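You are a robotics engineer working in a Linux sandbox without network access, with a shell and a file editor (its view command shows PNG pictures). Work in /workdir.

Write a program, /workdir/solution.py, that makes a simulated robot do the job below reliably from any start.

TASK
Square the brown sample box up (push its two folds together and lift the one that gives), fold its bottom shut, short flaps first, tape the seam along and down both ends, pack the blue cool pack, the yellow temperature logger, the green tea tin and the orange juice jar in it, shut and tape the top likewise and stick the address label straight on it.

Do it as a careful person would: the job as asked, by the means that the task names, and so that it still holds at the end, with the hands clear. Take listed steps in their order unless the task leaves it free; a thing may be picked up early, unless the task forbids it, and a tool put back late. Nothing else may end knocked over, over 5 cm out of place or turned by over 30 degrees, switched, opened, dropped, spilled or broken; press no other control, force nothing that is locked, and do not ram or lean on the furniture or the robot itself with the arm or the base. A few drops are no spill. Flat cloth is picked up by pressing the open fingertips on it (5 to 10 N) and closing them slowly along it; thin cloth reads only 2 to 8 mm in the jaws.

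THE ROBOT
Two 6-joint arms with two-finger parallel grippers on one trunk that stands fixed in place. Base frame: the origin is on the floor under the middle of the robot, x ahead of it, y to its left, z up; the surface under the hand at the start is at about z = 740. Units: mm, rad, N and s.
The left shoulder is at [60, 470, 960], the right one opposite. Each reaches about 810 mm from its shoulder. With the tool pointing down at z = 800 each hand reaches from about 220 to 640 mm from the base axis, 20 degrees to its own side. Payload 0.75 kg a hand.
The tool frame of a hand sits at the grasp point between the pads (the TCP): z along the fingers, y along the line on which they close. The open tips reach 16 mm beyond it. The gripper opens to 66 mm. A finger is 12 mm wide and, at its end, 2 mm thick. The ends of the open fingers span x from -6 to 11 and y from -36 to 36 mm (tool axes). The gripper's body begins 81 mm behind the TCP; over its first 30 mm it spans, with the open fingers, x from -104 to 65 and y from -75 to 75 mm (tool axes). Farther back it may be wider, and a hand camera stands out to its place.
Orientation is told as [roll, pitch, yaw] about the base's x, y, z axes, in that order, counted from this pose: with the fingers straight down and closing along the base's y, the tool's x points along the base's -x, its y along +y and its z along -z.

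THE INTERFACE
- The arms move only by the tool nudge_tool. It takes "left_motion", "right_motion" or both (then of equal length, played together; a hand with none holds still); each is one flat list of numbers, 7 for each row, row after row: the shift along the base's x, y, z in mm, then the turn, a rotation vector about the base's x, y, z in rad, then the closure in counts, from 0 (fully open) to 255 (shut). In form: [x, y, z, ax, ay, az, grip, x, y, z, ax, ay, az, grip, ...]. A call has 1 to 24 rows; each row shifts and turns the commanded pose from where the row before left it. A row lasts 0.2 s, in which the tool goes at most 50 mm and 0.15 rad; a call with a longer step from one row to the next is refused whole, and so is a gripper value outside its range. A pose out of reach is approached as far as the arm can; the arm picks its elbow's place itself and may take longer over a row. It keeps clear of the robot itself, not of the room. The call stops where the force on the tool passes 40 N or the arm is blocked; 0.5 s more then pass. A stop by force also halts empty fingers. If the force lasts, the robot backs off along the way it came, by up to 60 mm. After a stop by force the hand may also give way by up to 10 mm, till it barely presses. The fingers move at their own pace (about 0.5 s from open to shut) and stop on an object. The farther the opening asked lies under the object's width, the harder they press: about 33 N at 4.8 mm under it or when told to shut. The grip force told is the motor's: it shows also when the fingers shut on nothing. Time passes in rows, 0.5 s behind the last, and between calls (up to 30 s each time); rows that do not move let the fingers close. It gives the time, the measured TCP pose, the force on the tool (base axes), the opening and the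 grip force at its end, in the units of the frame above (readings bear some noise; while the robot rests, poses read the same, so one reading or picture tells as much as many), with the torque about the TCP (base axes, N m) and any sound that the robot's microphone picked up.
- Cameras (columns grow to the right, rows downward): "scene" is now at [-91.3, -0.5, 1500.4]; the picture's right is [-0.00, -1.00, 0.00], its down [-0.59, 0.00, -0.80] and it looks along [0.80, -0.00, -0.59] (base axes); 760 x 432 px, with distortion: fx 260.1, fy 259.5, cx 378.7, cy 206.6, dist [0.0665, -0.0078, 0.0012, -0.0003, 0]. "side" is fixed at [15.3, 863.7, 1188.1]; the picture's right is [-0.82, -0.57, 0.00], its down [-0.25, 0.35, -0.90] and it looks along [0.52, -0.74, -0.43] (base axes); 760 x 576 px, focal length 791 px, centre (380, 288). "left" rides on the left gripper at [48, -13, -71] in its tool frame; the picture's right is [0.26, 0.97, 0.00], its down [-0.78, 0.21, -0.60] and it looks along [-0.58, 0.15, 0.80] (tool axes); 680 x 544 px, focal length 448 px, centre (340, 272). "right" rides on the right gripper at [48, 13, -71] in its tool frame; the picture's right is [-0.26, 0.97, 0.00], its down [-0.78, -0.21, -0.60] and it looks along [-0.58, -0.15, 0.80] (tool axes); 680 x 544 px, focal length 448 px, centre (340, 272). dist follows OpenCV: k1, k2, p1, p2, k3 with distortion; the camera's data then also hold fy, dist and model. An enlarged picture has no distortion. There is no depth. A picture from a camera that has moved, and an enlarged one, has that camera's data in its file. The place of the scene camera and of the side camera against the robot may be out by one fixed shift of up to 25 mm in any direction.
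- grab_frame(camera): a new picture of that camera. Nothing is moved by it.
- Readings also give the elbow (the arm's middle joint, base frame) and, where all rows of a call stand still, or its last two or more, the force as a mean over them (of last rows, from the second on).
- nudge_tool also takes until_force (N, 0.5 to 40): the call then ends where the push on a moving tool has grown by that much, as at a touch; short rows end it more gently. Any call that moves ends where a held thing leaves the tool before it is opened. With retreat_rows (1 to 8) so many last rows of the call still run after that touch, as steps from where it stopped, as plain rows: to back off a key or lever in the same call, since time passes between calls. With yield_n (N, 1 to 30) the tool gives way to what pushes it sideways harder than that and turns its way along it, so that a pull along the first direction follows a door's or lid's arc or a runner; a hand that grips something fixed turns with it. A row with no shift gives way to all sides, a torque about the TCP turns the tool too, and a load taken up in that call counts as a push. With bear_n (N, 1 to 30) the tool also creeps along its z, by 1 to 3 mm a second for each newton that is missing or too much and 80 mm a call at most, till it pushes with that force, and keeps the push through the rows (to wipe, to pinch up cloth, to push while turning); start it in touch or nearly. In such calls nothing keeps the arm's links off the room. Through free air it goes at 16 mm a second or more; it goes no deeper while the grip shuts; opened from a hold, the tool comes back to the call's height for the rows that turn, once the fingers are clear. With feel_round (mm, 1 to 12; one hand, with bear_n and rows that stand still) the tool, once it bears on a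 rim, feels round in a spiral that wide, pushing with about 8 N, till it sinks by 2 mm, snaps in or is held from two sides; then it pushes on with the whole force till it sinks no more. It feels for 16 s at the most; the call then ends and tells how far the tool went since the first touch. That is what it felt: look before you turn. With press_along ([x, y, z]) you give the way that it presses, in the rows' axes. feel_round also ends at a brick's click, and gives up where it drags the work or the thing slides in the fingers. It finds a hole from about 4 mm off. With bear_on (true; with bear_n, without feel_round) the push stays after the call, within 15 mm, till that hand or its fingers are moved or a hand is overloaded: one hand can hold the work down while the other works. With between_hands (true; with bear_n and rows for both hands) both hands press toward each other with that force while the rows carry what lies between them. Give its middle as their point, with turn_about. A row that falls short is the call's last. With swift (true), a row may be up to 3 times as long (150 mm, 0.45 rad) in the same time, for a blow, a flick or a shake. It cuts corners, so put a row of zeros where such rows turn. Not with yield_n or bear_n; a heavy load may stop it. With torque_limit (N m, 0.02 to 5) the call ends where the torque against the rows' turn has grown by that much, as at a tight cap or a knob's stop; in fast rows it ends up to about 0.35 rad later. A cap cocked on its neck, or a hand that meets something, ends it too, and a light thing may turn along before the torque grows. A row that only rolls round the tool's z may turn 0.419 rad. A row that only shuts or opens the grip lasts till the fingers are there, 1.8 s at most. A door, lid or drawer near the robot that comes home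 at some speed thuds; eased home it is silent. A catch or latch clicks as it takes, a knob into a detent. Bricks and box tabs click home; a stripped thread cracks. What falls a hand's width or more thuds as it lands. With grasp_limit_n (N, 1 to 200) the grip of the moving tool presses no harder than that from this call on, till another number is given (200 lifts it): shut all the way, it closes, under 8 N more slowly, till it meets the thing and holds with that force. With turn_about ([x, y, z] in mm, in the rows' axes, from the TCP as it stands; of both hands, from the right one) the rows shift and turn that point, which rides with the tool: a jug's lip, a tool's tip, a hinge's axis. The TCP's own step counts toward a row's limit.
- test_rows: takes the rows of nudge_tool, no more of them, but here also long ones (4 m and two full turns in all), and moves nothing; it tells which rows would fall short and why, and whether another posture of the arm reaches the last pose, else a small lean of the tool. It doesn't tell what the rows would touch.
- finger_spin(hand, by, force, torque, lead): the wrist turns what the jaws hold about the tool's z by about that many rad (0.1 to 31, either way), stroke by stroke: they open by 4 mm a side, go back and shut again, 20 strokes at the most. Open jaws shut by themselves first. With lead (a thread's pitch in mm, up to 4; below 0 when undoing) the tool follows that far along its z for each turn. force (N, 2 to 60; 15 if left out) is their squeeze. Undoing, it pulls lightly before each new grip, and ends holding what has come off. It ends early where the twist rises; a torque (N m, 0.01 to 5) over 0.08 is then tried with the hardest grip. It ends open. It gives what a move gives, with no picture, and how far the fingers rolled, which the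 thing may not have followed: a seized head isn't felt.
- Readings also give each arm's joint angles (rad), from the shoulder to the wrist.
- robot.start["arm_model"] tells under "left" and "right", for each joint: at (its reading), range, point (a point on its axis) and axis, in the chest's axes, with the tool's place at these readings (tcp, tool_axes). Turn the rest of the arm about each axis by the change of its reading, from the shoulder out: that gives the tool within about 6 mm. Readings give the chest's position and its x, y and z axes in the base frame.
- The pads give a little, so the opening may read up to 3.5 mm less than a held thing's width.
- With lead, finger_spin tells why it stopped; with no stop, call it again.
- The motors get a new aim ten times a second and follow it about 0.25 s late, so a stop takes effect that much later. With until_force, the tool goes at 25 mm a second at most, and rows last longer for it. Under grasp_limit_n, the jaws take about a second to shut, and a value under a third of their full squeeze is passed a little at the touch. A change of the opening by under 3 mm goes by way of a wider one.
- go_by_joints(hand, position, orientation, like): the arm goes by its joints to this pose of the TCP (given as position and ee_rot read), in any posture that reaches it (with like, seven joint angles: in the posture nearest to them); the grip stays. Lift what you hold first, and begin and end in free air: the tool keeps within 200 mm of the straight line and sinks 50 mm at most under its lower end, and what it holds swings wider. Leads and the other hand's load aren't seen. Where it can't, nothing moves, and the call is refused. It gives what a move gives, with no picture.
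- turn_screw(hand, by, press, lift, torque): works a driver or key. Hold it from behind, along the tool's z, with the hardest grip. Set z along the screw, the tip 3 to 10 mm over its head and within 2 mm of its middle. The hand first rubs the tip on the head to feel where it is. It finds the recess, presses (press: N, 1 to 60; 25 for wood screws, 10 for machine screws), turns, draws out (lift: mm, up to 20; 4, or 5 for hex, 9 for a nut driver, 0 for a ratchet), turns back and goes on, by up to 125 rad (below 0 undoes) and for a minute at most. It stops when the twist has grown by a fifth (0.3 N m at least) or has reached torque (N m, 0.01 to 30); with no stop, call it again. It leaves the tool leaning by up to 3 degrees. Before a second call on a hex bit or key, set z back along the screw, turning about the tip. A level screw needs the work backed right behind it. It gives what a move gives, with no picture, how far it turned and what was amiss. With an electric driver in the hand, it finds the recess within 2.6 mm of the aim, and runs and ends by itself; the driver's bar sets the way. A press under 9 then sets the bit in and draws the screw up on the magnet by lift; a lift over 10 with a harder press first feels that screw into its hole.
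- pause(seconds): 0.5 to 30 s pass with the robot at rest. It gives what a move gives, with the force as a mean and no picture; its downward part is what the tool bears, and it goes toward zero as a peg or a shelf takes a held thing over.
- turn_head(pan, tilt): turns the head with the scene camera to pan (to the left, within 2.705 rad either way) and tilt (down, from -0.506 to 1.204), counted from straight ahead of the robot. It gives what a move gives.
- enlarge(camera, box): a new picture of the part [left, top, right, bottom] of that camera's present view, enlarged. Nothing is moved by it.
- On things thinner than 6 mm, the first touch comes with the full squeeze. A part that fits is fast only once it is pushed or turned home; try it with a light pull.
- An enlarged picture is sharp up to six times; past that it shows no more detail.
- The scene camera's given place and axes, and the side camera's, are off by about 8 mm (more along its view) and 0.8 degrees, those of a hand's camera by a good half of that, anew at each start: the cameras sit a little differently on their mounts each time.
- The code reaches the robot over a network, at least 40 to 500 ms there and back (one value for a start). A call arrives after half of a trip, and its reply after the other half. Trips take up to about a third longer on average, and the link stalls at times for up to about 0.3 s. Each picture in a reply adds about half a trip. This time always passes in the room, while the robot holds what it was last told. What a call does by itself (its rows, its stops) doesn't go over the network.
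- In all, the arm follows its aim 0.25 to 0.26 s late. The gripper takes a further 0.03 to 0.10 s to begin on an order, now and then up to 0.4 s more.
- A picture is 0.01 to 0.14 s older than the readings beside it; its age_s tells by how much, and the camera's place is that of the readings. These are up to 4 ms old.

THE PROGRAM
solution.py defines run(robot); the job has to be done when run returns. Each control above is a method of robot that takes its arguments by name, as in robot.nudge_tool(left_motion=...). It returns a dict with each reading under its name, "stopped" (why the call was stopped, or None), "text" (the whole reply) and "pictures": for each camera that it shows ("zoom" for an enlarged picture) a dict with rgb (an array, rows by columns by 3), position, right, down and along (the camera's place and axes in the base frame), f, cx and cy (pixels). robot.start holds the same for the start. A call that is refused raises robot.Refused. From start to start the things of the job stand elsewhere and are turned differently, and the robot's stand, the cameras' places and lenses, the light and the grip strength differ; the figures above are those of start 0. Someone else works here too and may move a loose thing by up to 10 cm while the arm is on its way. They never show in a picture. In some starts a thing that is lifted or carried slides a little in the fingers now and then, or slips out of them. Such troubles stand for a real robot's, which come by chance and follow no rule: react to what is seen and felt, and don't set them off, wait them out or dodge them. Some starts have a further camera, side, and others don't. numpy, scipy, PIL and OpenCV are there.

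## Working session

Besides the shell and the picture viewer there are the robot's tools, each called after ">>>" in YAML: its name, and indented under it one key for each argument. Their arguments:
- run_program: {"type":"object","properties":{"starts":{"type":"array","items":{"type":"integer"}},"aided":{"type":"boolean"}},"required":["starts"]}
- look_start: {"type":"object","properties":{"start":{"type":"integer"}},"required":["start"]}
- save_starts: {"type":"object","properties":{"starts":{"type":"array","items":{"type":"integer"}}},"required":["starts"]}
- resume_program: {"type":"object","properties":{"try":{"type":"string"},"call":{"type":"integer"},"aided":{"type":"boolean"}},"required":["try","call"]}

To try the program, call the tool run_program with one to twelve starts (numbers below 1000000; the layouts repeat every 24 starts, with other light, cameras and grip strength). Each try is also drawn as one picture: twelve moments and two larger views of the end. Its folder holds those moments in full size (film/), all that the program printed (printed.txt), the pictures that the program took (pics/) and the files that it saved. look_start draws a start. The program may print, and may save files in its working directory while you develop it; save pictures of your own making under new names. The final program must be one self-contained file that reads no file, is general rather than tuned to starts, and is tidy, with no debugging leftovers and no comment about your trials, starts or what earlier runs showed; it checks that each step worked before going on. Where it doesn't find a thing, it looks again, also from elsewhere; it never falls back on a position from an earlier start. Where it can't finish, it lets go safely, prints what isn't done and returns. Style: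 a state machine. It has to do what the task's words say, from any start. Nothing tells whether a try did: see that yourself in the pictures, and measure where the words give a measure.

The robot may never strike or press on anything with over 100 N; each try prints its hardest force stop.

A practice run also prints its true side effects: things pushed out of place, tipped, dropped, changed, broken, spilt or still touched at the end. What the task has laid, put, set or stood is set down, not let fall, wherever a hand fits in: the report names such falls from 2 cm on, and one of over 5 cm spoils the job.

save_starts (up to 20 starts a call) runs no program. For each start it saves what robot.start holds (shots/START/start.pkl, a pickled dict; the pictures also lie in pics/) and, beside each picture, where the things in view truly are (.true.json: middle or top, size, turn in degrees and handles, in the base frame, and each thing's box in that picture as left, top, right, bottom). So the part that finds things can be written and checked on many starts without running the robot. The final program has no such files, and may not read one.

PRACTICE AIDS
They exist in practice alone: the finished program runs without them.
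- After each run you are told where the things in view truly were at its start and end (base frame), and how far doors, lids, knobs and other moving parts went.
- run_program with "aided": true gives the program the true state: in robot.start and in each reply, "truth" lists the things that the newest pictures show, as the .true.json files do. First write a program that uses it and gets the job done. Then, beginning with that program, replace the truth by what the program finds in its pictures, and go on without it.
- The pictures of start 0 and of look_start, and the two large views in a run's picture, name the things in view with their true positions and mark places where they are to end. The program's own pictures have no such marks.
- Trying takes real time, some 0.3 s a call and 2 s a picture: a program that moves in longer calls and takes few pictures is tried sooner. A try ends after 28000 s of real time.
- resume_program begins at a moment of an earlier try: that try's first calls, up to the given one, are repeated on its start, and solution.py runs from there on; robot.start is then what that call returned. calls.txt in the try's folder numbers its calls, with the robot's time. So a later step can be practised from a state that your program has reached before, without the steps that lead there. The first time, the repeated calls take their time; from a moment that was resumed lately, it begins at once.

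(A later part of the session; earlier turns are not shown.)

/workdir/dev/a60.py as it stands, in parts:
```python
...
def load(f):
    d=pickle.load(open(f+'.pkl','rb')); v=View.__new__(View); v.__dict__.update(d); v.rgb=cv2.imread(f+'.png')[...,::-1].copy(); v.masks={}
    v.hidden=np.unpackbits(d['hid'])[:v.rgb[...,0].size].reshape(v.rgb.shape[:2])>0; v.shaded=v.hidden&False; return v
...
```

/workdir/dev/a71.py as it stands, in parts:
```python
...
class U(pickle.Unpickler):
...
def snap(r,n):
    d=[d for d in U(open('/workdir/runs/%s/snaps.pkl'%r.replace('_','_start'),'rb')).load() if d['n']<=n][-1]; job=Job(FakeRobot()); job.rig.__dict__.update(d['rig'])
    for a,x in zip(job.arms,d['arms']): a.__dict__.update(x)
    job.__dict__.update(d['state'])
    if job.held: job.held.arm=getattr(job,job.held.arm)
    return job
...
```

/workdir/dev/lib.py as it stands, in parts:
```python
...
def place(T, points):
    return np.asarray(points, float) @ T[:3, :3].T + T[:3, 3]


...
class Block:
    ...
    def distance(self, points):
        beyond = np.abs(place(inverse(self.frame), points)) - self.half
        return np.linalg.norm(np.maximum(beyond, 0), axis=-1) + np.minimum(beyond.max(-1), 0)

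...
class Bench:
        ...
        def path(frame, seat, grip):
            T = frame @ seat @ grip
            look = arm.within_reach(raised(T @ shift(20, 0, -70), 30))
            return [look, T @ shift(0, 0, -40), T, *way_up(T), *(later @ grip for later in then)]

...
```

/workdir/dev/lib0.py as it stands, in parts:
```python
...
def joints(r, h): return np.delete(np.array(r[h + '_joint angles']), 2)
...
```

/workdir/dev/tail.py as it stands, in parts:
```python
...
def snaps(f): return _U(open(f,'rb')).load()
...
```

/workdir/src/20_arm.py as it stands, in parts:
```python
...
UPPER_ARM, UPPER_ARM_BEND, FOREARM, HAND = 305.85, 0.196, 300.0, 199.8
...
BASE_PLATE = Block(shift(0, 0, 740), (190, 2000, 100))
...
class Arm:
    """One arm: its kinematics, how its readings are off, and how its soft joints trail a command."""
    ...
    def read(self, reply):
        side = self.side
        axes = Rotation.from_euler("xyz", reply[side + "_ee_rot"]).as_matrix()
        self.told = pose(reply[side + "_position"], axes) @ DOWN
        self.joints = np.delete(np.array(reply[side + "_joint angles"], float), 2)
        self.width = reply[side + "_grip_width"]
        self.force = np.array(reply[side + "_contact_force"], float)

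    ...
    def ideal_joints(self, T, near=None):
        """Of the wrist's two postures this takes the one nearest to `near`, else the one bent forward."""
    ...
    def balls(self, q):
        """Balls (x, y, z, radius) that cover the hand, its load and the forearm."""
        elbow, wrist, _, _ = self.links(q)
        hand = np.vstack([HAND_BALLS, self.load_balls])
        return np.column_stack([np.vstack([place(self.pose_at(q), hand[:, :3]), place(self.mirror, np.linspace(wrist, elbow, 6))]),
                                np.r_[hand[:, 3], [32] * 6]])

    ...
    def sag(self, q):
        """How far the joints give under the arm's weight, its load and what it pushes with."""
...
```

```bash
cd /workdir && grep -E "^(==|T)" runs/056_start11/notes.txt | head -60; ./lg 056_11 160 186
```

```text
== survey lying call 0 t 0 cpu 1
== make_room lying call 46 t 89 cpu 11
== square_up lying call 56 t 109 cpu 13
== stand_up lying call 75 t 166 cpu 14
== check_stance bottom call 88 t 192 cpu 15
== fold_short_flaps bottom call 91 t 200 cpu 17
== fold_long_flaps bottom call 98 t 218 cpu 18
== hold_shut bottom call 125 t 276 cpu 21
== take_gun bottom call 140 t 311 cpu 21
== check_gun bottom call 151 t 337 cpu 23
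== tape bottom call 154 t 344 cpu 23
== return_gun bottom call 184 t 417 cpu 25
== return_gun bottom call 187 t 426 cpu 27
== return_gun bottom call 189 t 432 cpu 29
160 354 l tip [362.   -2.9 932.1] off [-0.7 -5.7 -1.7] r[ 0.2 -0.1 -0.5] F[-6.8  7.2 29.6] w65 q4 0.63 | r tip [ 636.4 -211.6  984. ] off [-0.4  5.  -7.8] r[-1.1 -0.3  0.6] F[ 1.5 -2.9 -9.5] w24 q4 -0.98
161 356 l tip [362.   -2.9 932.1] off [-0.7 -5.7 -1.7] r[ 0.2 -0.1 -0.5] F[-7.2  6.4 30.2] w65 q4 0.63 | r tip [ 636.9 -210.8  989.7] off [ 0.   5.7 -6.5] r[-1.3 -0.4  0.7] F[ 2.6 -1.2 -9.6] w24 q4 -0.97
162 360 l tip [362.1  -3.  932.1] off [-0.6 -5.8 -1.7] r[ 0.2 -0.1 -0.5] F[-5.9  5.6 29.8] w65 q4 0.63 | r tip [ 567.  -153.4 1115. ] off [ 1.8  1.4 -5.2] r[ 0.4  0.4 -0.3] F[ 9.8  2.9 -5.4] w22 q4 -0.56
163 364 l tip [362.2  -3.1 932.1] off [-0.5 -5.9 -1.7] r[ 0.2 -0.1 -0.5] F[-5.4  5.3 29.7] w65 q4 0.63 | r tip [ 503.   -98.5 1133.1] off [ 1.2  1.6 -3.6] r[ 0.6  0.5 -0.4] F[ 7.9  5.  -4.8] w22 q4 -0.30
164 365 l tip [362.3  -3.1 931.9] off [-0.4 -5.9 -1.9] r[ 0.2 -0.1 -0.5] F[-3.3  2.6 25.8] w65 q4 0.63 | r tip [ 496.6  -94.3 1124.9] off [ 1.9 -0.3  2.9] r[ 0.8 -0.9 -0.3] F[ 7.2  2.5 12.1] w22 q4 -0.30
165 367 l tip [362.2  -3.1 931.8] off [-0.5 -6.  -2. ] r[ 0.2 -0.1 -0.5] F[-5.3  5.4 28.4] w65 q4 0.63 | r tip [ 468.   -71.9 1124.3] off [-1.7  0.6  2.3] r[ 1.2 -0.4 -0.3] F[5.7 1.8 4.1] w22 q4 -0.25
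166 370 l tip [362.3  -3.1 931.9] off [-0.4 -6.  -1.9] r[ 0.1 -0.2 -0.5] F[-5.8  5.8 30.2] w65 q4 0.63 | r tip [ 413.1  -27.6 1124.8] off [-3.  -1.3  1.7] r[ 1.3 -0.2 -0.4] F[-1.1 -3.3  0.1] w22 q4 -0.23
167 373 l tip [ 362.3   82.4 1044.3] off [-0.4 -0.5  0.5] r[ 0.1 -0.   0.1] F[ 4.5 -6.7  0.8] w66 q4 0.85 | r tip [ 411.8  -25.8 1125.5] off [-4.2  0.5  2.4] r[ 1.7  0.1 -0.2] F[-2.3 -2.9 -2. ] w22 q4 -0.23
169 381 l tip [442.5  23.  982.6] off [-3.   0.6  2.8] r[-0.3  0.  -0.5] F[ 0.5 -0.8  2.2] w66 q4 1.47 | r tip [ 411.9  -25.4 1125.6] off [-4.1  0.9  2.5] r[ 1.7  0.1 -0.2] F[-0.1 -1.7  0.2] w22 q4 -0.23
170 383 l tip [445.4  21.4 934.7] off [ 0.  -1.   0.9] r[-0.1 -0.1 -0.1] F[ 2.  -1.1  1.8] w66 q4 1.37 | r tip [ 412.   -25.4 1125.6] off [-4.1  0.9  2.5] r[ 1.7  0.1 -0.2] F[-1.7 -1.5 -0.8] w22 q4 -0.23
171 385 l tip [446.8  18.1 932.7] off [ 1.4 -4.4 -1.1] r[-1.   0.2 -0. ] F[-8.7  6.1 19.2] w66 q4 1.37 | r tip [ 411.9  -25.2 1125.4] off [-4.2  1.1  2.3] r[ 1.7  0.1 -0.1] F[-1.3 -0.9 -0.5] w22 q4 -0.23
173 392 l tip [446.9  17.7 932.6] off [ 1.5 -4.8 -1.2] r[-1.   0.1 -0. ] F[-5.7  3.3 22.3] w66 q4 1.37 | r tip [ 279.9   99.4 1116.4] off [ 1.4 -0.8 -1.9] r[-0.1 -1.7 -0.6] F[ 0.4 -8.4  3.6] w22 q4 -0.64
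175 400 l tip [447.2  17.4 932.8] off [ 1.7 -5.  -1. ] r[-1.   0.1 -0.1] F[-3.6  3.3 23.4] w66 q4 1.37 | r tip [171.3 210.4 953.7] off [-0.2  0.4 -5.5] r[ 2.   1.7 -1.5] F[  1.6 -13.   -3. ] w22 q4 -0.96
176 402 l tip [447.2  17.4 932.8] off [ 1.7 -5.  -1. ] r[-1.1  0.2 -0. ] F[-3.7  2.  22.4] w66 q4 1.37 | r tip [170.1 211.  951.1] off [-0.9  1.6 -5. ] r[ 0.9  1.  -0.8] F[-0.9  8.9 -4.3] w22 q4 -0.95
177 403 l tip [447.2  17.3 932.8] off [ 1.7 -5.1 -1. ] r[-1.1  0.2 -0. ] F[-2.7  2.8 23.8] w66 q4 1.37 | r tip [170.2 208.4 943.8] off [-0.1 -0.2 -7.8] r[-0.4  0.  -0.4] F[-0.1  9.5 -5.2] w22 q4 -0.95
178 404 l tip [447.1  17.3 932.8] off [ 1.7 -5.1 -1. ] r[-1.   0.2 -0.1] F[-2.4  2.  22.3] w66 q4 1.37 | r tip [171.1 209.  937.4] off [ -3.8   4.3 -14.2] r[-1.1  0.3  0.6] F[-2.5 17.8 -9.6] w22 q4 -0.93
179 406 l tip [447.1  17.3 932.7] off [ 1.7 -5.1 -1.1] r[-1.   0.2 -0.1] F[-3.2  0.2 22.1] w66 q4 1.37 | r tip [171.1 208.8 936.6] off [ -3.7   4.1 -15. ] r[-1.7 -0.4  1. ] F[-6.5 16.2 -9.2] w22 q4 -0.93
180 407 l tip [447.1  17.1 932.8] off [ 1.7 -5.4 -1. ] r[-1.   0.2 -0. ] F[-1.8  0.7 21.1] w66 q4 1.37 | r tip [181.5 201.2 926.1] off [ -1.6   3.4 -26.2] r[-3.6 -1.5  1.3] F[ -7.4  25.2 -12.1] w22 q4 -0.90
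181 409 l tip [446.9  17.  933.6] off [0.2 0.3 0.5] r[0. 0. 0.] F[-4.5  3.8  0.6] w66 q4 1.37 | r tip [188.  187.1 889.1] off [-0.2  0.1  0.1] r[ 0.  0. -0.] F[ 0.6 -9.8 -3.5] w24 q4 -0.86
182 412 l tip [447.1  17.1 934. ] off [ 0.5  0.2 -0.1] r[-0.1  0.   0.1] F[-6.7  4.5 -1.6] w66 q4 1.37 | r tip [175.4 197.  901.1] off [0.1 0.5 0.2] r[0.1 0.1 0. ] F[-0.6  3.7 -2. ] w24 q4 -0.90
183 414 l tip [ 436.2   25.5 1013. ] off [ 1.9 -0.  -7.1] r[0.5 0.3 0.5] F[ 1.3  0.1 -3.5] w66 q4 1.51 | r tip [175.7 196.2 899.6] off [ 0.4 -0.3 -1.4] r[-0.   0.1  0.1] F[-0.4  2.4 -3.2] w24 q4 -0.90
184 417 l tip [ 436.3   25.5 1014.8] off [ 1.9  0.  -5.3] r[0.4 0.2 0.4] F[ 1.5 -1.2 -3.8] w66 q4 1.51 | r tip [175.5 196.  898.8] off [ 0.2 -0.6 -2.1] r[-0.1  0.   0.1] F[-0.3  4.5 -3.2] w24 q4 -0.90
185 421 l tip [ 436.2   25.8 1016.7] off [-0.4  0.1  0.1] r[0.1 0.1 0. ] F[-8.   4.3 -3. ] w66 q4 1.51 | r tip [162.9 204.3 911.4] off [ 0.7 -0.2 -0.4] r[ 0.1 -0.  -0. ] F[-0.8  5.2 -2.4] w24 q4 -0.96
186 424 l tip [ 418.1   39.4 1067.7] off [ 2.5 -0.8 -5.7] r[ 0.3  0.5 -0.1] F[-0.1 -0.6 -3.7] w66 q4 1.59 | r tip [162.7 203.2 908.5] off [ 0.5 -1.4 -3.3] r[-0.2  0.1 -0.1] F[-1.   4.5 -3.2] w24 q4 -0.96
```

```bash
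cd /workdir && awk '/== tape bottom/{p=1} p' runs/056_start11/notes.txt | cut -c1-220 | head -50; sed -n '176,184p' runs/056_start11/calls.txt | cut -c1-400; ls runs/056_start11 runs/056_start11/film; cat runs/056_start11/printed.txt | tail -20 | cut -c1-300
```

```text
== tape bottom call 154 t 344 cpu 23
    155 roll [-160  -36  148]  -> [-160.     7.1  -32.1] w 21.9 q4 -1.00
    157 roll [-135.7  -36.   148. ]  -> [-140.     4.8  -40.7] w 21.9 q4 -0.98
  ! 158 ['heard: rip']
    158 press r 7N off [ 2.9 -0.2 -4.7] F [13.7 -4.5 -7.1]
    159 roll [-132.7    0.   158. ] (7, 0) -> [-129.4    6.7   -6.3] w 24.5 q4 -1.01
  ! 160 ['heard: rip']
    160 roll [-132.7   28.7  158. ] (7, 0) -> [-129.9    4.8   18.1] w 24.5 q4 -0.98
  ! 161 ['heard: rip']
    161 roll [-132.7   33.1  158. ] (7, 0) -> [-129.9    4.3   23.2] w 24.5 q4 -0.97
    162 roll [-135.7   28.   105. ]  -> [-134.5    3.3   23.6] w 22.1 q4 -0.56
    163 roll [-103.   28.   88.]  -> [-100.4    3.3   24.8] w 22.1 q4 -0.30
  ! 164 ['heard: rip']
    164 roll [-103.   12.   85.] (0, -5) -> [-105.1    1.3   14.6] w 22.1 q4 -0.30
  ! 165 ['heard: rip']
    165 roll [-70  12  85] (1, -5) -> [-66.7   2.8  14.1] w 22.1 q4 -0.25
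  ! 166 ['heard: rip, rip']
    166 roll [-15  12  80] (1, -5) -> [-11.3   5.4  13.4] w 22.1 q4 -0.23
    171 press l 12N off [ 1.4 -4.4 -1.1] F [-8.7  6.1 19.2]
  ! 172 ['heard: rip, rip']
  ! 173 ['heard: rip, rip']
    173 roll [128.  12.  66.] (0, -5) -> [122.4  -3.1  10.7] w 22.2 q4 -0.64
  ! 174 ['heard: rip']
    175 roll [140.7  12.   -4. ]  -> [142.8  -3.8  -2.7] w 21.9 q4 -0.96
    176 roll [140.7   8.7  -4. ]  -> [143.2  -5.6  -1.4] w 21.9 q4 -0.95
    177 roll [140.7   4.1  -4. ]  -> [140.7  -4.8  -3.7] w 21.9 q4 -0.95
    178 roll [134.7   4.1  -4. ]  -> [139.9  -8.7  -9. ] w 21.9 q4 -0.93
  ! 179 ['heard: rip']
    179 press r 7N off [ -1.3   5.8 -10.1] F [-6.5 16.2 -9.2]
  ! 180 ['heard: rip']
    180 roll [130.7 -25.9   6. ] (-7, 0) -> [130.9  -3.1 -40.5] w 22.1 q4 -0.90
  ! 181 ['stopped in row 3 (right hand): the force on the tool passed its limit at 40 N (the readings are from after the stop); the commanded pose is now the measured one']
  T 181 tape stopped in row 3 (right hand): the force on the tool passed its limit at 40 N (the readings are from after the stop); the commanded pose is now the measured one
  ! 182 ['stopped in row 10 (right hand): the arm was blocked; the commanded pose is now the measured one']
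  T 182 ease_off stopped in row 10 (right hand): the arm was blocked; the commanded pose is now the measured one
  T 183 put_back the right arm finds no free way
== return_gun bottom call 184 t 417 cpu 25
  T 184 return_gun the right arm finds no free way
  ! 185 ['stopped in row 10 (right hand): the arm was blocked; the commanded pose is now the measured one']
  T 185 ease_off stopped in row 10 (right hand): the arm was blocked; the commanded pose is now the measured one
  T 186 put_back the right arm finds no free way
== return_gun bottom call 187 t 426 cpu 27
  T 187 return_gun the right arm finds no free way
  T 187 ease_off the right arm does not reach
  T 188 put_back the right arm finds no free way
== return_gun bottom call 189 t 432 cpu 29
  T 189 return_gun the right arm finds no free way
  T 189 ease_off the right arm does not reach
  T 190 put_back the right arm finds no free way
176 401.6 s nudge_tool
177 402.9 s nudge_tool
178 404.2 s nudge_tool
179 405.8 s nudge_tool
180 407.4 s nudge_tool
181 408.9 s nudge_tool
182 411.7 s nudge_tool
183 414.4 s nudge_tool
184 417.1 s pause
runs/056_start11:
calls.txt
film
film.png
fits.pkl
log.pkl
notes.txt
pics
printed.txt
snaps.pkl
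solution.py
views

runs/056_start11/film:
00_0s.png
01_18s.png
02_38s.png
03_64s.png
04_96s.png
05_124s.png
06_148s.png
07_188s.png
08_240s.png
09_303s.png
10_354s.png
11_436s.png
181 Trouble in tape: stopped in row 3 (right hand): the force on the tool passed its limit at 40 N
182 Trouble in ease_off: stopped in row 10 (right hand): the arm was blocked
183 Trouble in put_back: the right arm finds no free way
184 Trouble in return_gun: the right arm finds no free way
185 Trouble in ease_off: stopped in row 10 (right hand): the arm was blocked
186 Trouble in put_back: the right arm finds no free way
187 Trouble in return_gun: the right arm finds no free way
  q5=-3.29 at 10/12 _z/attempt/g/ease_off/move [393. -23.  49.]
187 Trouble in ease_off: the right arm does not reach
188 Trouble in put_back: the right arm finds no free way
189 Trouble in return_gun: the right arm finds no free way
  q5=-3.29 at 10/12 _z/attempt/g/ease_off/move [393. -23.  49.]
189 Trouble in ease_off: the right arm does not reach
190 Trouble in put_back: the right arm finds no free way
EXC too many troubles
ended in return_gun bottom call 190
real 474 cpu 32
```

View /workdir/runs/056_start11/film/11_436s.png

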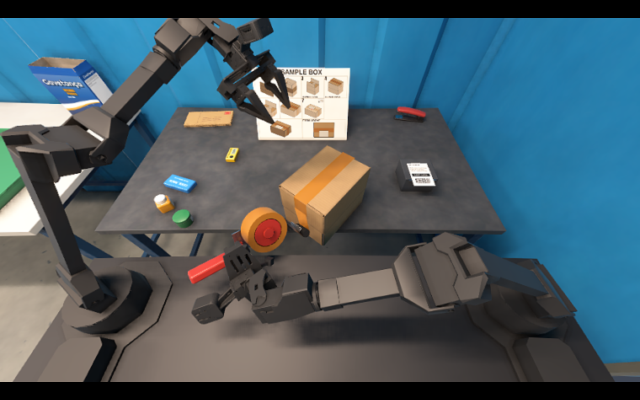

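```bash
cd /workdir && cat dev/a71.py | head -30; python3 - <<'E'
import pickle
L=pickle.load(open('/workdir/runs/056_start11/log.pkl','rb'))
print(type(L),len(L)); 
for i in range(173,184):
    x=L[i]
    print(i, {k:(v if not isinstance(v,(dict,list)) else '...') for k,v in x.items()} if isinstance(x,dict) else [type(y) for y in x])
E
```

```text
import sys; sys.path.insert(0,'/workdir/dev')
import lib
from lib import *
class U(pickle.Unpickler):
    def persistent_load(s,n): return getattr(lib,n)
def snap(r,n):
    d=[d for d in U(open('/workdir/runs/%s/snaps.pkl'%r.replace('_','_start'),'rb')).load() if d['n']<=n][-1]; job=Job(FakeRobot()); job.rig.__dict__.update(d['rig'])
    for a,x in zip(job.arms,d['arms']): a.__dict__.update(x)
    job.__dict__.update(d['state'])
    if job.held: job.held.arm=getattr(job,job.held.arm)
    return job
if __name__=='__main__':
    np.set_printoptions(precision=2)
    job=snap('055_19',155); a=job.right
    def play(tr,*x,**k):
        for q in tr[a][:10]: print(q,a.pose_at(q)[:3,3].round(),round(gap(a.balls(q),job.left.balls(job.left.joints))))
        sys.exit()
    job.rig.play=play; print(a.aim_joints,a.joints,a.load_balls.round().tolist()); job.put_back()
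<class 'list'> 190
173 [<class 'int'>, <class 'str'>, <class 'dict'>, <class 'dict'>, <class 'dict'>]
174 [<class 'int'>, <class 'str'>, <class 'dict'>, <class 'dict'>, <class 'dict'>]
175 [<class 'int'>, <class 'str'>, <class 'dict'>, <class 'dict'>, <class 'dict'>]
176 [<class 'int'>, <class 'str'>, <class 'dict'>, <class 'dict'>, <class 'dict'>]
177 [<class 'int'>, <class 'str'>, <class 'dict'>, <class 'dict'>, <class 'dict'>]
178 [<class 'int'>, <class 'str'>, <class 'dict'>, <class 'dict'>, <class 'dict'>]
179 [<class 'int'>, <class 'str'>, <class 'dict'>, <class 'dict'>, <class 'dict'>]
180 [<class 'int'>, <class 'str'>, <class 'dict'>, <class 'dict'>, <class 'dict'>]
181 [<class 'int'>, <class 'str'>, <class 'dict'>, <class 'dict'>, <class 'dict'>]
182 [<class 'int'>, <class 'str'>, <class 'dict'>, <class 'dict'>, <class 'dict'>]
183 [<class 'int'>, <class 'str'>, <class 'dict'>, <class 'dict'>, <class 'dict'>]
```

```bash
cd /workdir && python3 - <<'E'
import pickle, numpy as np
np.set_printoptions(precision=2,suppress=True,linewidth=200)
L=pickle.load(open('/workdir/runs/056_start11/log.pkl','rb'))
for i in range(174,186):
    n,name,args,rep,tr=L[i]
    if 'right_motion' in args:
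        m=np.array(args['right_motion']).reshape(-1,7)
        print(n,name,len(m),'sum',m[:,:6].sum(0), 'pos',rep['right_position'],'q',np.array(rep['right_joint angles']), 'elbow',rep['right_elbow'])
        print('    ',[l for l in rep['text'].split('\n') if not any(l.startswith(k) for k in ('left_','right_','chest','head','time'))])
        if n in(181,182): print(m)
E
cat > /tmp/t.py <<'E'
import sys; sys.path.insert(0,'/workdir/dev')
from a71 import *
np.set_printoptions(precision=1,suppress=True,linewidth=200)
for n in (175,177,178,179,180,181,182,185):
    j=snap('056_11',n); a=j.right
    print(n,'cmd',a.command[:3,3],'body cmd',place(a.command,-95*Z),'told',a.told[:3,3],'wrist',place(a.now,-HAND*Z),'bias',a.bias[:3],'lead',np.degrees(a.lead),'offs',np.degrees(a.offsets))
    b=a.balls(a.joints); d=BASE_PLATE.distance(b[:,:3])-b[:,3]; print('    lowest',d.argmin(),d.min(), b[d.argmin()])
E
python3 /tmp/t.py
```

```text
175 nudge_tool 15 sum [-52.21  58.12 -81.83  -0.49  -0.32   0.09] pos [177.2, 186.8, 948.0] q [ 1.64  0.86  0.    1.07  1.7  -0.96 -2.86] elbow [45.1, -202.2, 1109.3]
     ["right joints allow a turn about the tool's z of: [5.934, -0.175]"]
176 nudge_tool 2 sum [-0.48 -1.49 10.58 -0.   -0.02  0.02] pos [176.1, 187.3, 945.5] q [ 1.64  0.86  0.    1.07  1.7  -0.95 -2.88] elbow [42.1, -205.9, 1111.2]
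     ["right joints allow a turn about the tool's z of: [5.934, -0.175]"]
177 nudge_tool 2 sum [ 0.36 -2.5  -6.13 -0.02 -0.01  0.  ] pos [176.5, 184.3, 938.3] q [ 1.64  0.86  0.    1.1   1.68 -0.95 -2.87] elbow [42.1, -205.9, 1111.2]
     ["right joints allow a turn about the tool's z of: [5.934, -0.175]"]
178 nudge_tool 2 sum [ 7.52 -2.41 18.69  0.03  0.    0.  ] pos [177.5, 184.7, 932.4] q [ 1.64  0.86  0.    1.11  1.67 -0.93 -2.87] elbow [42.2, -206.5, 1111.4]
     ["right joints allow a turn about the tool's z of: [5.934, -0.175]"]
179 nudge_tool 3 sum [16.51 -4.49 -2.34 -0.03 -0.02 -0.02] pos [177.8, 184.4, 931.7] q [ 1.63  0.86  0.    1.12  1.67 -0.93 -2.88] elbow [43.9, -201.6, 1112.0]
     ["right joints allow a turn about the tool's z of: [5.934, 0.0]", 'heard: rip']
180 nudge_tool 3 sum [ 7.56 -7.86 -0.3   0.11  0.11 -0.04] pos [187.6, 176.7, 922.6] q [ 1.61  0.84  0.    1.16  1.68 -0.9  -2.74] elbow [46.7, -204.9, 1115.9]
     ["right joints allow a turn about the tool's z of: [5.76, -0.175]", 'heard: rip']
181 nudge_tool 9 sum [ 68.58 -88.35 118.28   0.79   0.47  -0.11] pos [194.6, 161.7, 887.9] q [ 1.6   0.84  0.    1.26  1.64 -0.86 -2.53] elbow [51.8, -208.3, 1113.2]
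     ["right joints allow a turn about the tool's z of: [5.585, -0.524]", 'heard: rip', 'stops so far: 1, the hardest at 40 N', 'stopped in row 3 (right hand): the force on the tool passed its limit at 40 N (the readings are from after the stop); the commanded pose is now the measured one']
[[  2.83  -9.22  16.38   0.11   0.06  -0.01 255.  ]
 [  9.61 -11.52  14.33   0.09   0.06  -0.02 255.  ]
 [  9.53 -11.42  14.4    0.1    0.06  -0.02 255.  ]
 [  9.46 -11.34  14.48   0.1    0.06  -0.02 255.  ]
 [  9.39 -11.28  14.56   0.1    0.06  -0.02 255.  ]
 [  9.32 -11.23  14.64   0.1    0.06  -0.01 255.  ]
 [  9.25 -11.19  14.71   0.1    0.06  -0.01 255.  ]
 [  9.18 -11.15  14.78   0.1    0.06  -0.01 255.  ]
 [  0.     0.     0.    -0.    -0.     0.   255.  ]]
182 nudge_tool 14 sum [-16.02   5.67 159.37   0.02   0.02   0.03] pos [179.6, 173.6, 899.5] q [ 1.62  0.86  0.    1.13  1.84 -0.9  -2.77] elbow [48.4, -205.2, 1112.4]
     ["right joints allow a turn about the tool's z of: [5.76, -0.175]", 'stops so far: 2, the hardest at 40 N', 'stopped in row 10 (right hand): the arm was blocked; the commanded pose is now the measured one']
[[ -6.98   4.65  -9.49  -0.02  -0.     0.   255.  ]
 [ -5.69   5.4    0.26  -0.     0.     0.   255.  ]
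 [ -0.4    3.59  37.57   0.04   0.     0.   255.  ]
 [ -0.23  -0.86  13.06  -0.     0.     0.   255.  ]
 [ -0.24  -0.85  13.07  -0.     0.     0.   255.  ]
 [ -0.26  -0.83  13.07  -0.     0.     0.   255.  ]
 [ -0.27  -0.82  13.08  -0.     0.     0.   255.  ]
 [ -0.29  -0.8   13.09  -0.     0.     0.   255.  ]
 [ -0.3   -0.79  13.1   -0.     0.     0.   255.  ]
 [ -0.32  -0.77  13.11  -0.     0.     0.   255.  ]
 [ -0.33  -0.76  13.13  -0.     0.     0.   255.  ]
 [ -0.34  -0.75  13.15  -0.     0.     0.   255.  ]
 [ -0.36  -0.74  13.16  -0.     0.     0.   255.  ]
 [  0.     0.     0.    -0.    -0.     0.   255.  ]]
185 nudge_tool 13 sum [-16.15   6.13 147.47   0.15   0.11  -0.03] pos [164.3, 183.1, 909.7] q [ 1.64  0.89  0.    0.98  2.02 -0.96 -3.01] elbow [42.0, -198.7, 1100.2]
     ["right joints allow a turn about the tool's z of: [5.934, 0.0]", 'stops so far: 3, the hardest at 40 N', 'stopped in row 10 (right hand): the arm was blocked; the commanded pose is now the measured one']
175 cmd [176.6 190.9 968.9] body cmd [102.7 136.8 994.3] told [177.2 186.8 948. ] wrist [   5.4   81.4 1002.8] bias [  0.5   0.1 -12.4] lead [-0.2 -1.1  0.4 -0.2  0.2 -0.2] offs [ 1.6  0.1 -0.4 -5.5  0.7 -3.8]
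    lowest 19 52.419792147390694 [122.7 240.5 954.4  62. ]
177 cmd [176.5 186.9 973.3] body cmd [103.2 131.6 997.8] told [176.5 184.3 938.3] wrist [  5.5  78.  993.5] bias [ 1.2 -0.8 -4.8] lead [-0.1 -1.1  0.4 -0.2  0.2 -0.2] offs [ 1.6  0.1 -0.4 -5.5  0.7 -3.8]
    lowest 19 39.22802733803633 [121.3 237.3 941.2  62. ]
178 cmd [184.  184.5 992. ] body cmd [ 111.1  128.2 1015.2] told [177.5 184.7 932.4] wrist [  8.9  76.4 989.4] bias [ 1.2 -0.8 -4.8] lead [-0.2 -1.1  0.4 -0.2  0.2  0.2] offs [ 1.6  0.1 -0.4 -5.5  0.7 -3.8]
    lowest 19 34.08982025061084 [121.8 237.2 936.1  62. ]
179 cmd [200.5 180.  989.7] body cmd [ 125.9  126.  1013. ] told [177.8 184.4 931.7] wrist [  9.2  75.8 988.2] bias [ 1.2 -0.8 -4.8] lead [-0.2 -1.1  0.4 -0.2  0.2  0.2] offs [ 1.6  0.1 -0.4 -5.5  0.7 -3.8]
    lowest 19 31.067677537801387 [122.  236.3 933.1  62. ]
180 cmd [208.1 172.1 989.4] body cmd [ 134.2  118.5 1015.5] told [187.6 176.7 922.6] wrist [ 20.2  70.7 985.6] bias [ 1.2 -0.8 -4.8] lead [-0.2 -1.1  0.4  0.2  0.2  0.2] offs [ 1.6  0.1 -0.4 -5.5  0.7 -3.8]
    lowest 19 29.160381038084324 [134.  231.2 931.2  62. ]
181 cmd [196.3 169.  921.1] body cmd [125.7 114.  953.2] told [194.6 161.7 887.9] wrist [ 30.3  57.4 959.1] bias [ 1.2 -0.8 -4.8] lead [0. 0. 0. 0. 0. 0.] offs [ 1.6  0.1 -0.4 -5.5  0.7 -3.8]
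    lowest 19 -1.4379182895257827 [141.7 217.7 900.6  62. ]
182 cmd [180.9 180.  934.1] body cmd [111.6 127.6 972.4] told [179.6 173.6 899.5] wrist [ 17.3  75.3 983.3] bias [ 1.2 -0.8 -4.8] lead [0. 0. 0. 0. 0. 0.] offs [ 1.6  0.1 -0.4 -5.5  0.7 -3.8]
    lowest 19 9.015240274574126 [129.6 228.8 911.   62. ]
185 cmd [165.2 189.6 946.3] body cmd [ 97.9 139.7 991.1] told [164.3 183.1 909.7] wrist [   5.8   91.  1006.6] bias [ 1.2 -0.8 -4.8] lead [0. 0. 0. 0. 0. 0.] offs [ 1.6  0.1 -0.4 -5.5  0.7 -3.8]
    lowest 19 17.787685356990664 [116.6 237.7 919.8  62. ]
```

```bash
cd /workdir && cat > /tmp/t.py <<'E'
import sys; sys.path.insert(0,'/workdir/dev')
from a71 import *
np.set_printoptions(precision=1,suppress=True,linewidth=200)
import re
for r in ('056_11','056_2','056_3','056_10','056_12','056_13','056_14','056_19'):
  txt=open('/workdir/runs/%s/notes.txt'%r.replace('_','_start')).read()
  ns=[int(x) for x in re.findall(r'(\d+) roll \[130\.7',txt)]
  S=U(open('/workdir/runs/%s/snaps.pkl'%r.replace('_','_start'),'rb')).load()
  for n0 in ns:
   print(r)
   for d in S:
    if n0-(5 if r=='056_11' else 1)<=d['n']<=n0+(5 if r=='056_11' else 1):
      a=Arm.__new__(Arm); a.__dict__.update(d['arms'][1]); qc=a.ideal_joints(a.command,a.joints); w=place(a.told,-HAND*Z)-a.shoulder
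      print(' ',d['n'],'q',np.degrees(a.joints),'q-cmd',np.degrees(a.joints-qc),'sag',np.degrees(a.sag(a.joints))[1:3],'wrist r %.0f tcp r %.0f'%(np.hypot(*w[:2]),np.hypot(*(a.told[:3,3]-a.shoulder)[:2])),a.force)
E
python3 /tmp/t.py | ./f
```

```text
056_11
 175 q [94 49.1 61.2 97.4 -55.1 -163.8] q-cmd [-0 0.9 1.3 0.7 0.1 1.3] sag [3.1 0.8] wrist r 547 tcp r 667 [1.6 -13 -3]
 176 q [94 49.2 61.4 97.2 -54.7 -164.7] q-cmd [0 2.7 0.1 1.3 -0.3 1.1] sag [3.1 0.8] wrist r 547 tcp r 667 [-0.9 8.9 -4.3]
 177 q [94 49.2 63 96.1 -54.6 -164.5] q-cmd [0 2.7 0.3 1.1 -0.3 1] sag [3 0.8] wrist r 544 tcp r 665 [-0.1 9.5 -5.2]
 178 q [93.7 49.1 63.9 95.7 -53.3 -164.3] q-cmd [0.5 4.9 -0 1.3 -0 0.7] sag [3 0.8] wrist r 542 tcp r 665 [-2.5 17.8 -9.6]
 179 q [93.6 49.1 64.3 95.4 -53.1 -164.9] q-cmd [1.9 4.9 0.1 1 0.4 1.5] sag [2.9 0.6] wrist r 541 tcp r 665 [-6.5 16.2 -9.2]
 180 q [92.5 48.1 66.6 96.5 -51.8 -157] q-cmd [1.7 5.9 -0.2 0.7 0.4 1] sag [2.8 0.5] wrist r 535 tcp r 659 [-7.4 25.2 -12.1]
 181 q [91.5 48.1 72.4 94.2 -49.4 -144.8] q-cmd [0.2 2.2 1 0.9 -0.2 1.2] sag [3 0.7] wrist r 522 tcp r 646 [0.6 -9.8 -3.5]
 182 q [92.8 49.3 64.9 105.2 -51.5 -158.5] q-cmd [0.2 2.3 1.1 0.8 -0.3 1.3] sag [3 0.7] wrist r 540 tcp r 655 [-0.6 3.7 -2]
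 183 q [92.8 49.3 65 105.2 -51.4 -158.4] q-cmd [0.2 2.3 1.1 0.8 -0.2 1.4] sag [3 0.7] wrist r 539 tcp r 654 [-0.4 2.4 -3.2]
 184 q [92.8 49.4 65.1 105.1 -51.4 -158.4] q-cmd [0.2 2.4 1.2 0.7 -0.2 1.4] sag [3 0.7] wrist r 539 tcp r 654 [-0.3 4.5 -3.2]
 185 q [93.9 51.1 56.4 115.5 -55.1 -172.5] q-cmd [0.2 2.4 1.1 0.7 -0.4 1.4] sag [3.1 0.8] wrist r 557 tcp r 661 [-0.8 5.2 -2.4]
056_2
 172 q [95.3 46.4 67.2 84.3 -50.7 -165.6] q-cmd [1.1 3 0.8 0.5 0.6 1.8] sag [3 0.6] wrist r 533 tcp r 673 [-4.3 3.4 -7.1]
 173 q [94.3 44.9 69.8 84 -49.5 -155.8] q-cmd [1.1 3.3 0.6 0.5 0.6 2.1] sag [2.9 0.6] wrist r 526 tcp r 668 [-3.9 7.7 -7.6]
 174 q [84.2 21.1 93.2 64.2 -43 -93.6] q-cmd [0.1 3.3 0.3 0.9 0.1 0.6] sag [2.5 0.7] wrist r 437 tcp r 607 [1 8.8 -5.9]
056_2
 491 q [92.6 55.2 60.1 84.1 -49.8 -153.3] q-cmd [1.1 2.9 0.4 0.8 0.4 2.3] sag [2.9 0.6] wrist r 551 tcp r 692 [-5.1 11.2 -6.5]
 492 q [91 53.2 65.2 82.5 -48.1 -142.2] q-cmd [1 3.8 0.3 0.9 0.1 2] sag [2.8 0.5] wrist r 540 tcp r 682 [-4.2 14.3 -7.8]
 493 q [83 32.6 93.1 55.2 -46.1 -79.8] q-cmd [0.4 3.6 0.2 1.1 0.8 0.8] sag [2.6 0.6] wrist r 455 tcp r 627 [-0.2 9.6 -8.1]
056_3
 175 q [96.4 43.6 71.7 80.8 -40.8 -163.1] q-cmd [1.4 3.7 0.3 0.8 0.8 1.6] sag [3 0.6] wrist r 521 tcp r 679 [-5.9 7.7 -5.6]
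 176 q [95.5 42 74.2 79.4 -40.1 -152.4] q-cmd [1.6 3.5 0.3 0.5 0.4 2.2] sag [2.9 0.6] wrist r 514 tcp r 674 [-7.6 15.6 -7.3]
 177 q [84.7 21.7 93.8 54.9 -35.3 -84.8] q-cmd [0.5 3.6 -0 1.1 0.5 1.1] sag [2.6 0.7] wrist r 437 tcp r 620 [-1.4 10.6 -5.6]
056_3
 449 q [95.8 48.8 73.5 74.4 -41.3 -141.1] q-cmd [1.6 3.7 0.1 0.6 0.6 2.6] sag [2.8 0.6] wrist r 518 tcp r 677 [-8.3 10.1 -7.7]
 450 q [94 46.8 76.9 72.1 -39.4 -129.9] q-cmd [1.6 3.7 -0.6 1.1 0.7 2] sag [2.7 0.5] wrist r 509 tcp r 670 [-7.2 12.3 -7.7]
 451 q [85 31.1 98.7 42.6 -41.9 -67.7] q-cmd [1 3.9 -0.4 1.1 1.1 1.9] sag [2.6 0.6] wrist r 436 tcp r 620 [-3.1 12 -8.6]
056_10
 247 q [98.1 45.1 68.1 90.8 -51.8 -162.2] q-cmd [1.2 3.1 0.5 0.4 0.7 2.4] sag [2.9 0.6] wrist r 530 tcp r 662 [-7.2 13.3 -6.9]
 248 q [97.3 43.7 70.6 91.2 -50.5 -153.2] q-cmd [1.3 3.6 0.1 0.3 0.8 2.1] sag [2.8 0.5] wrist r 523 tcp r 657 [-7.6 15.4 -7.1]
 249 q [87.9 19.3 95.4 74.2 -43.3 -92.4] q-cmd [0.5 3.6 0.2 0.8 0.1 1.1] sag [2.4 0.7] wrist r 428 tcp r 590 [-0.7 10 -6.5]
056_10
 493 q [96.4 51.3 66.2 88 -48.6 -146.3] q-cmd [1.4 3.7 -1.2 1.7 0.3 1.9] sag [2.8 0.5] wrist r 537 tcp r 674 [-5.5 10 -6.6]
 494 q [95 48.8 71.6 85.9 -46.5 -134.9] q-cmd [1.5 3.9 -0.7 1.2 0.4 2] sag [2.6 0.5] wrist r 523 tcp r 663 [-6.4 13.7 -6.6]
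 495 q [86.9 28.8 98.5 60.7 -45.3 -73.9] q-cmd [0.7 3.7 -0.4 1.2 1.4 1.6] sag [2.4 0.6] wrist r 435 tcp r 602 [-2.7 10.8 -9.3]
056_12
 180 q [98.1 42.4 76.9 82.2 -49 -160.6] q-cmd [1.8 3.1 0.4 0.3 0.6 1.1] sag [2.9 0.6] wrist r 508 tcp r 650 [-8.7 9.1 -6.2]
 181 q [96.9 41.1 79.1 81.7 -47.9 -150.8] q-cmd [1.5 3.4 -0.1 0.6 0.5 0.9] sag [2.8 0.5] wrist r 501 tcp r 645 [-7.3 13.7 -7.2]
 182 q [86.7 18.7 102.1 59.7 -43.7 -85.1] q-cmd [0.7 3 0.7 0.5 0.1 2.2] sag [2.4 0.6] wrist r 410 tcp r 582 [-2.3 10.2 -7.3]
056_12
 435 q [95.1 46.4 75.8 78.7 -46.3 -143.6] q-cmd [1.4 2.9 0.4 0.7 0.5 2.6] sag [2.7 0.5] wrist r 512 tcp r 659 [-6.4 9.4 -7.5]
 436 q [93.6 44.4 80.2 76.1 -44.8 -131.8] q-cmd [1.5 3.1 0.3 0.7 0.4 2.5] sag [2.6 0.5] wrist r 499 tcp r 650 [-5.9 14.7 -7.1]
 437 q [85.7 27.1 104.3 49.7 -47.9 -71.8] q-cmd [0.8 3 0.7 0.4 0.8 2.4] sag [2.4 0.6] wrist r 415 tcp r 589 [-2.6 11.2 -8]
056_13
 198 q [93.6 54.7 52.1 95.7 -53.4 -173.7] q-cmd [0.8 3.9 0.7 0.9 0.6 1.6] sag [3.1 0.6] wrist r 566 tcp r 694 [-3.1 10.5 -8.4]
 199 q [93.5 52.3 55.4 95.3 -52.7 -166.3] q-cmd [1.5 3.9 -0.2 1.1 0.2 1] sag [3 0.6] wrist r 559 tcp r 689 [-6.9 19.7 -5.9]
 200 q [85.6 26.2 86.8 74.7 -46.4 -98.4] q-cmd [0.5 3.4 0 1.3 0.8 1.5] sag [2.6 0.7] wrist r 462 tcp r 620 [-2.1 13 -8]
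056_13
 475 q [94.4 49.1 73.1 78.2 -44.9 -140] q-cmd [1.8 3.4 -0.1 0.4 0.7 2.9] sag [2.7 0.5] wrist r 520 tcp r 669 [-8.2 13.5 -7]
 476 q [92.5 47.1 77.8 75 -44 -127.5] q-cmd [1.4 3.6 -0.3 0.7 0.5 2.4] sag [2.6 0.5] wrist r 506 tcp r 659 [-6.1 15 -6.9]
 477 q [85.7 32.2 100.7 48.9 -51 -68.9] q-cmd [1 3.9 -0.3 0.5 0.7 2.3] sag [2.4 0.5] wrist r 430 tcp r 603 [-3.9 11.3 -9.4]
056_14
 179 q [98.6 50.6 59.2 88.2 -41.2 -169.8] q-cmd [1.6 3.9 0.4 1 0.5 2] sag [3.2 0.7] wrist r 552 tcp r 707 [-6.5 9.6 -7.5]
 180 q [97.6 48.7 61.5 88.1 -40.3 -160.9] q-cmd [1.5 3.8 -0.2 1.5 0.2 1.1] sag [3.1 0.7] wrist r 546 tcp r 703 [-7.7 16.9 -7]
 181 q [87.2 26.2 85.6 63.3 -33 -91.9] q-cmd [0.6 3.6 0.2 1.3 -0.1 0.3] sag [2.7 0.8] wrist r 464 tcp r 646 [-0.3 10.2 -5.7]
056_14
 443 q [96 49.1 71 73.5 -35.5 -137.2] q-cmd [1.4 3.2 0.1 0.8 0.6 2.5] sag [2.9 0.6] wrist r 525 tcp r 692 [-5.6 10.3 -6.7]
 444 q [93.7 47.7 75 69.6 -34 -124.7] q-cmd [1 3.8 -0.1 1 0.4 2.1] sag [2.8 0.6] wrist r 514 tcp r 683 [-4.5 11.9 -8.3]
 445 q [85.5 33.2 95.6 37.4 -39.2 -63.2] q-cmd [0.6 3.3 -0.2 1.2 0.8 0.3] sag [2.7 0.7] wrist r 448 tcp r 636 [-0.7 10.5 -6.3]
056_19
 184 q [99 49.2 61.3 84.6 -44.1 -167.2] q-cmd [1.6 3.6 0.3 0.8 0.5 1.7] sag [3.2 0.7] wrist r 547 tcp r 700 [-7.5 11.7 -6.6]
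 185 q [98.1 47.8 63.5 84.5 -43.1 -157.8] q-cmd [1.6 3.8 -0.3 1.2 0.4 1.4] sag [3.1 0.7] wrist r 542 tcp r 696 [-7.8 16 -7]
 186 q [87.6 25.9 86.7 60.1 -36.1 -88.3] q-cmd [0.6 3.8 0 1.3 0.4 1.3] sag [2.7 0.7] wrist r 462 tcp r 641 [-1.4 12.2 -6.7]
056_19
 463 q [96 51.4 67.9 69.1 -37.1 -136] q-cmd [1.9 2.9 0.1 0.8 0.7 2.4] sag [3 0.6] wrist r 533 tcp r 702 [-8.5 7.5 -5.2]
 464 q [94.2 50.4 72.1 64.3 -36.6 -122.1] q-cmd [1.8 3.8 -0 1 0.4 2.4] sag [2.9 0.6] wrist r 522 tcp r 694 [-8.1 14.6 -8.9]
 465 q [86.2 36.4 93.1 32.5 -45.3 -58.3] q-cmd [1.3 3.6 -0.1 0.4 1 2.3] sag [2.7 0.6] wrist r 457 tcp r 646 [-3.4 11.8 -8.1]
```

```bash
cd /workdir && cat > /tmp/t.py <<'E'
import sys; sys.path.insert(0,'/workdir/dev')
from a71 import *
np.set_printoptions(precision=1,suppress=True,linewidth=200)
import re
for r in ('056_11','056_13','056_14'):
  S=U(open('/workdir/runs/%s/snaps.pkl'%r.replace('_','_start'),'rb')).load()
  print(r); last=None; out=[]
  for d in S:
      a=Arm.__new__(Arm); a.__dict__.update(d['arms'][1]); qc=a.ideal_joints(a.command,a.joints); w=place(a.told,-HAND*Z)-a.shoulder
      dq=0 if last is None else np.degrees(a.joints[1]-last); last=a.joints[1]
      if dq<-0.5 and d['n']<200 and np.degrees(a.sag(a.joints))[1]>1.5: out.append((np.degrees(a.sag(a.joints))[1],np.degrees(a.joints-qc)[1],d['n']))
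  print(' '.join('%.1f:%.1f(%d)'%o for o in sorted(out)))
E
python3 /tmp/t.py | ./f; ls runs | grep start11
```

```text
056_11
1.5:2.7(115) 1.5:3.6(54) 1.6:3.3(10) 2.2:3.2(163) 2.3:3.1(150) 2.4:3.4(162) 2.5:4.4(64) 2.8:3.6(157) 2.8:5.9(180) 2.8:3.5(160) 2.8:3.5(161)
056_13
2.0:2.8(184) 2.1:2.8(183) 2.1:3.8(55) 2.4:3.1(173) 2.4:3.3(182) 2.5:3.2(178) 2.5:3.4(171) 3.0:3.9(199)
056_14
1.5:3.3(20) 1.5:3.0(54) 1.6:2.5(18) 2.2:2.9(153) 2.5:4.2(63) 2.5:3.3(165) 2.6:3.3(182) 2.7:3.2(164) 2.7:3.6(181) 2.9:4.0(163) 3.0:3.7(160) 3.1:3.8(180
056_start11
```

```bash
cd /workdir && grep -l blocked runs/*/notes.txt | while read f; do echo $f $(grep -E "^  ! .*blocked" $f | awk '{print $2}' | tr '\n' ' '); done; cat > /tmp/t.py <<'E'
import sys; sys.path.insert(0,'/workdir/dev')
from a71 import *
np.set_printoptions(precision=1,suppress=True,linewidth=200)
import glob
rows=[]
for f in sorted(glob.glob('/workdir/runs/05[0-6]_start*/snaps.pkl')):
  try: S=U(open(f,'rb')).load()
  except Exception as e: continue
  for d in S:
      a=Arm.__new__(Arm); a.__dict__.update(d['arms'][1])
      if a.load[0]<4: continue
      qc=a.ideal_joints(a.command,a.joints); lag=np.degrees(a.joints-qc)[1]; sg=np.degrees(a.sag(a.joints))[1]
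      if lag>4.15: print(f.split('/')[-2],d['n'],d['state']['state'],'lag %.1f sag %.2f'%(lag,sg),np.degrees(a.joints),a.force)
E
python3 /tmp/t.py | ./f
```

```text
runs/047_start9/notes.txt 449
runs/050_start5/notes.txt 180
runs/054_start7/notes.txt 432 434 440
runs/055_start19/notes.txt 156 192 295
runs/055_start2/notes.txt 640 643 693 696
runs/056_start11/notes.txt 182 185
053_start7 482 tape lag 4.2 sag 2.69 [15.8 51.5 80.7 -57.7 -57.6 99.1] [3.3 -3 -9.5]
055_start14 194 tape lag 4.2 sag 3.02 [22.8 44.1 75.2 -62.8 -45.6 118.8] [4.5 -3.3 -10]
055_start19 157 check_gun lag 4.8 sag 3.02 [21.5 34.1 63.6 -87.1 -42.6 107.5] [2.9 1.8 -7.3]
055_start19 158 check_gun lag 4.6 sag 3.02 [21.5 33.9 63.5 -87.2 -42.3 107.6] [4.8 1.6 -6.9]
055_start19 159 check_gun lag 4.3 sag 1.71 [28.8 11.5 145.9 -39.7 -56.7 -55.6] [6.4 1.4 -8.9]
055_start19 193 check_gun lag 4.5 sag 2.97 [21.6 32.5 67.7 -85.2 -43 101.3] [1.4 -0.9 -9.4]
055_start19 194 check_gun lag 4.3 sag 2.97 [21.6 32.3 67.5 -85.5 -42.9 101.5] [2.1 1.6 -7.8]
055_start19 195 check_gun lag 6.0 sag 1.72 [29 13.5 146.5 -37.6 -59 -58.1] [5.1 1.8 -9.2]
055_start19 296 check_gun lag 4.6 sag 2.99 [21.2 32.9 66.5 -85.2 -42.7 104.6] [-0.6 -0.5 -8.2]
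055_start19 297 check_gun lag 4.5 sag 2.99 [21.2 32.8 66.3 -85.3 -42.7 104.6] [0.7 0.1 -7.7]
055_start19 298 check_gun lag 6.1 sag 1.72 [28.8 13.4 146.3 -38.4 -59.2 -57.7] [4.9 2.7 -9.1]
055_start19 354 tape lag 4.2 sag 2.96 [23.3 44.8 78.2 -58.1 -50.3 112.6] [8.7 -3.7 -10.5]
055_start2 639 tape lag 4.2 sag 2.92 [91.1 61.6 50.5 92.6 -54 -155.4] [-2.1 16 -9.8]
055_start2 694 check_gun lag 4.3 sag 3.00 [8.1 36.3 72 -75.6 -47.2 90.6] [-0.1 -0.4 -8.4]
055_start2 695 check_gun lag 4.2 sag 3.00 [8.1 36.2 71.8 -75.7 -47.1 90.6] [2.2 1.7 -7.6]
055_start3 323 tape lag 4.2 sag 2.90 [18.7 43.5 80.5 -58.3 -49.6 110] [5.6 -3.9 -9.5]
056_start11 178 tape lag 4.9 sag 3.05 [93.7 49.1 63.9 95.7 -53.3 -164.3] [-2.5 17.8 -9.6]
056_start11 179 tape lag 4.9 sag 2.88 [93.6 49.1 64.3 95.4 -53.1 -164.9] [-6.5 16.2 -9.2]
056_start11 180 tape lag 5.9 sag 2.78 [92.5 48.1 66.6 96.5 -51.8 -157] [-7.4 25.2 -12.1]
056_start14 178 tape lag 4.3 sag 3.23 [98.7 50.8 59.2 88.1 -41.3 -170.2] [-2 14 -8.1]
056_start19 443 tape lag 4.6 sag 3.15 [24.1 60.4 70.3 -54.4 -54.8 96.8] [13.7 5 -12.4]
056_start19 446 tape lag 4.2 sag 2.91 [23.8 57.2 70.7 -56.2 -53.6 108.4] [16.9 1.7 -12.2]
```

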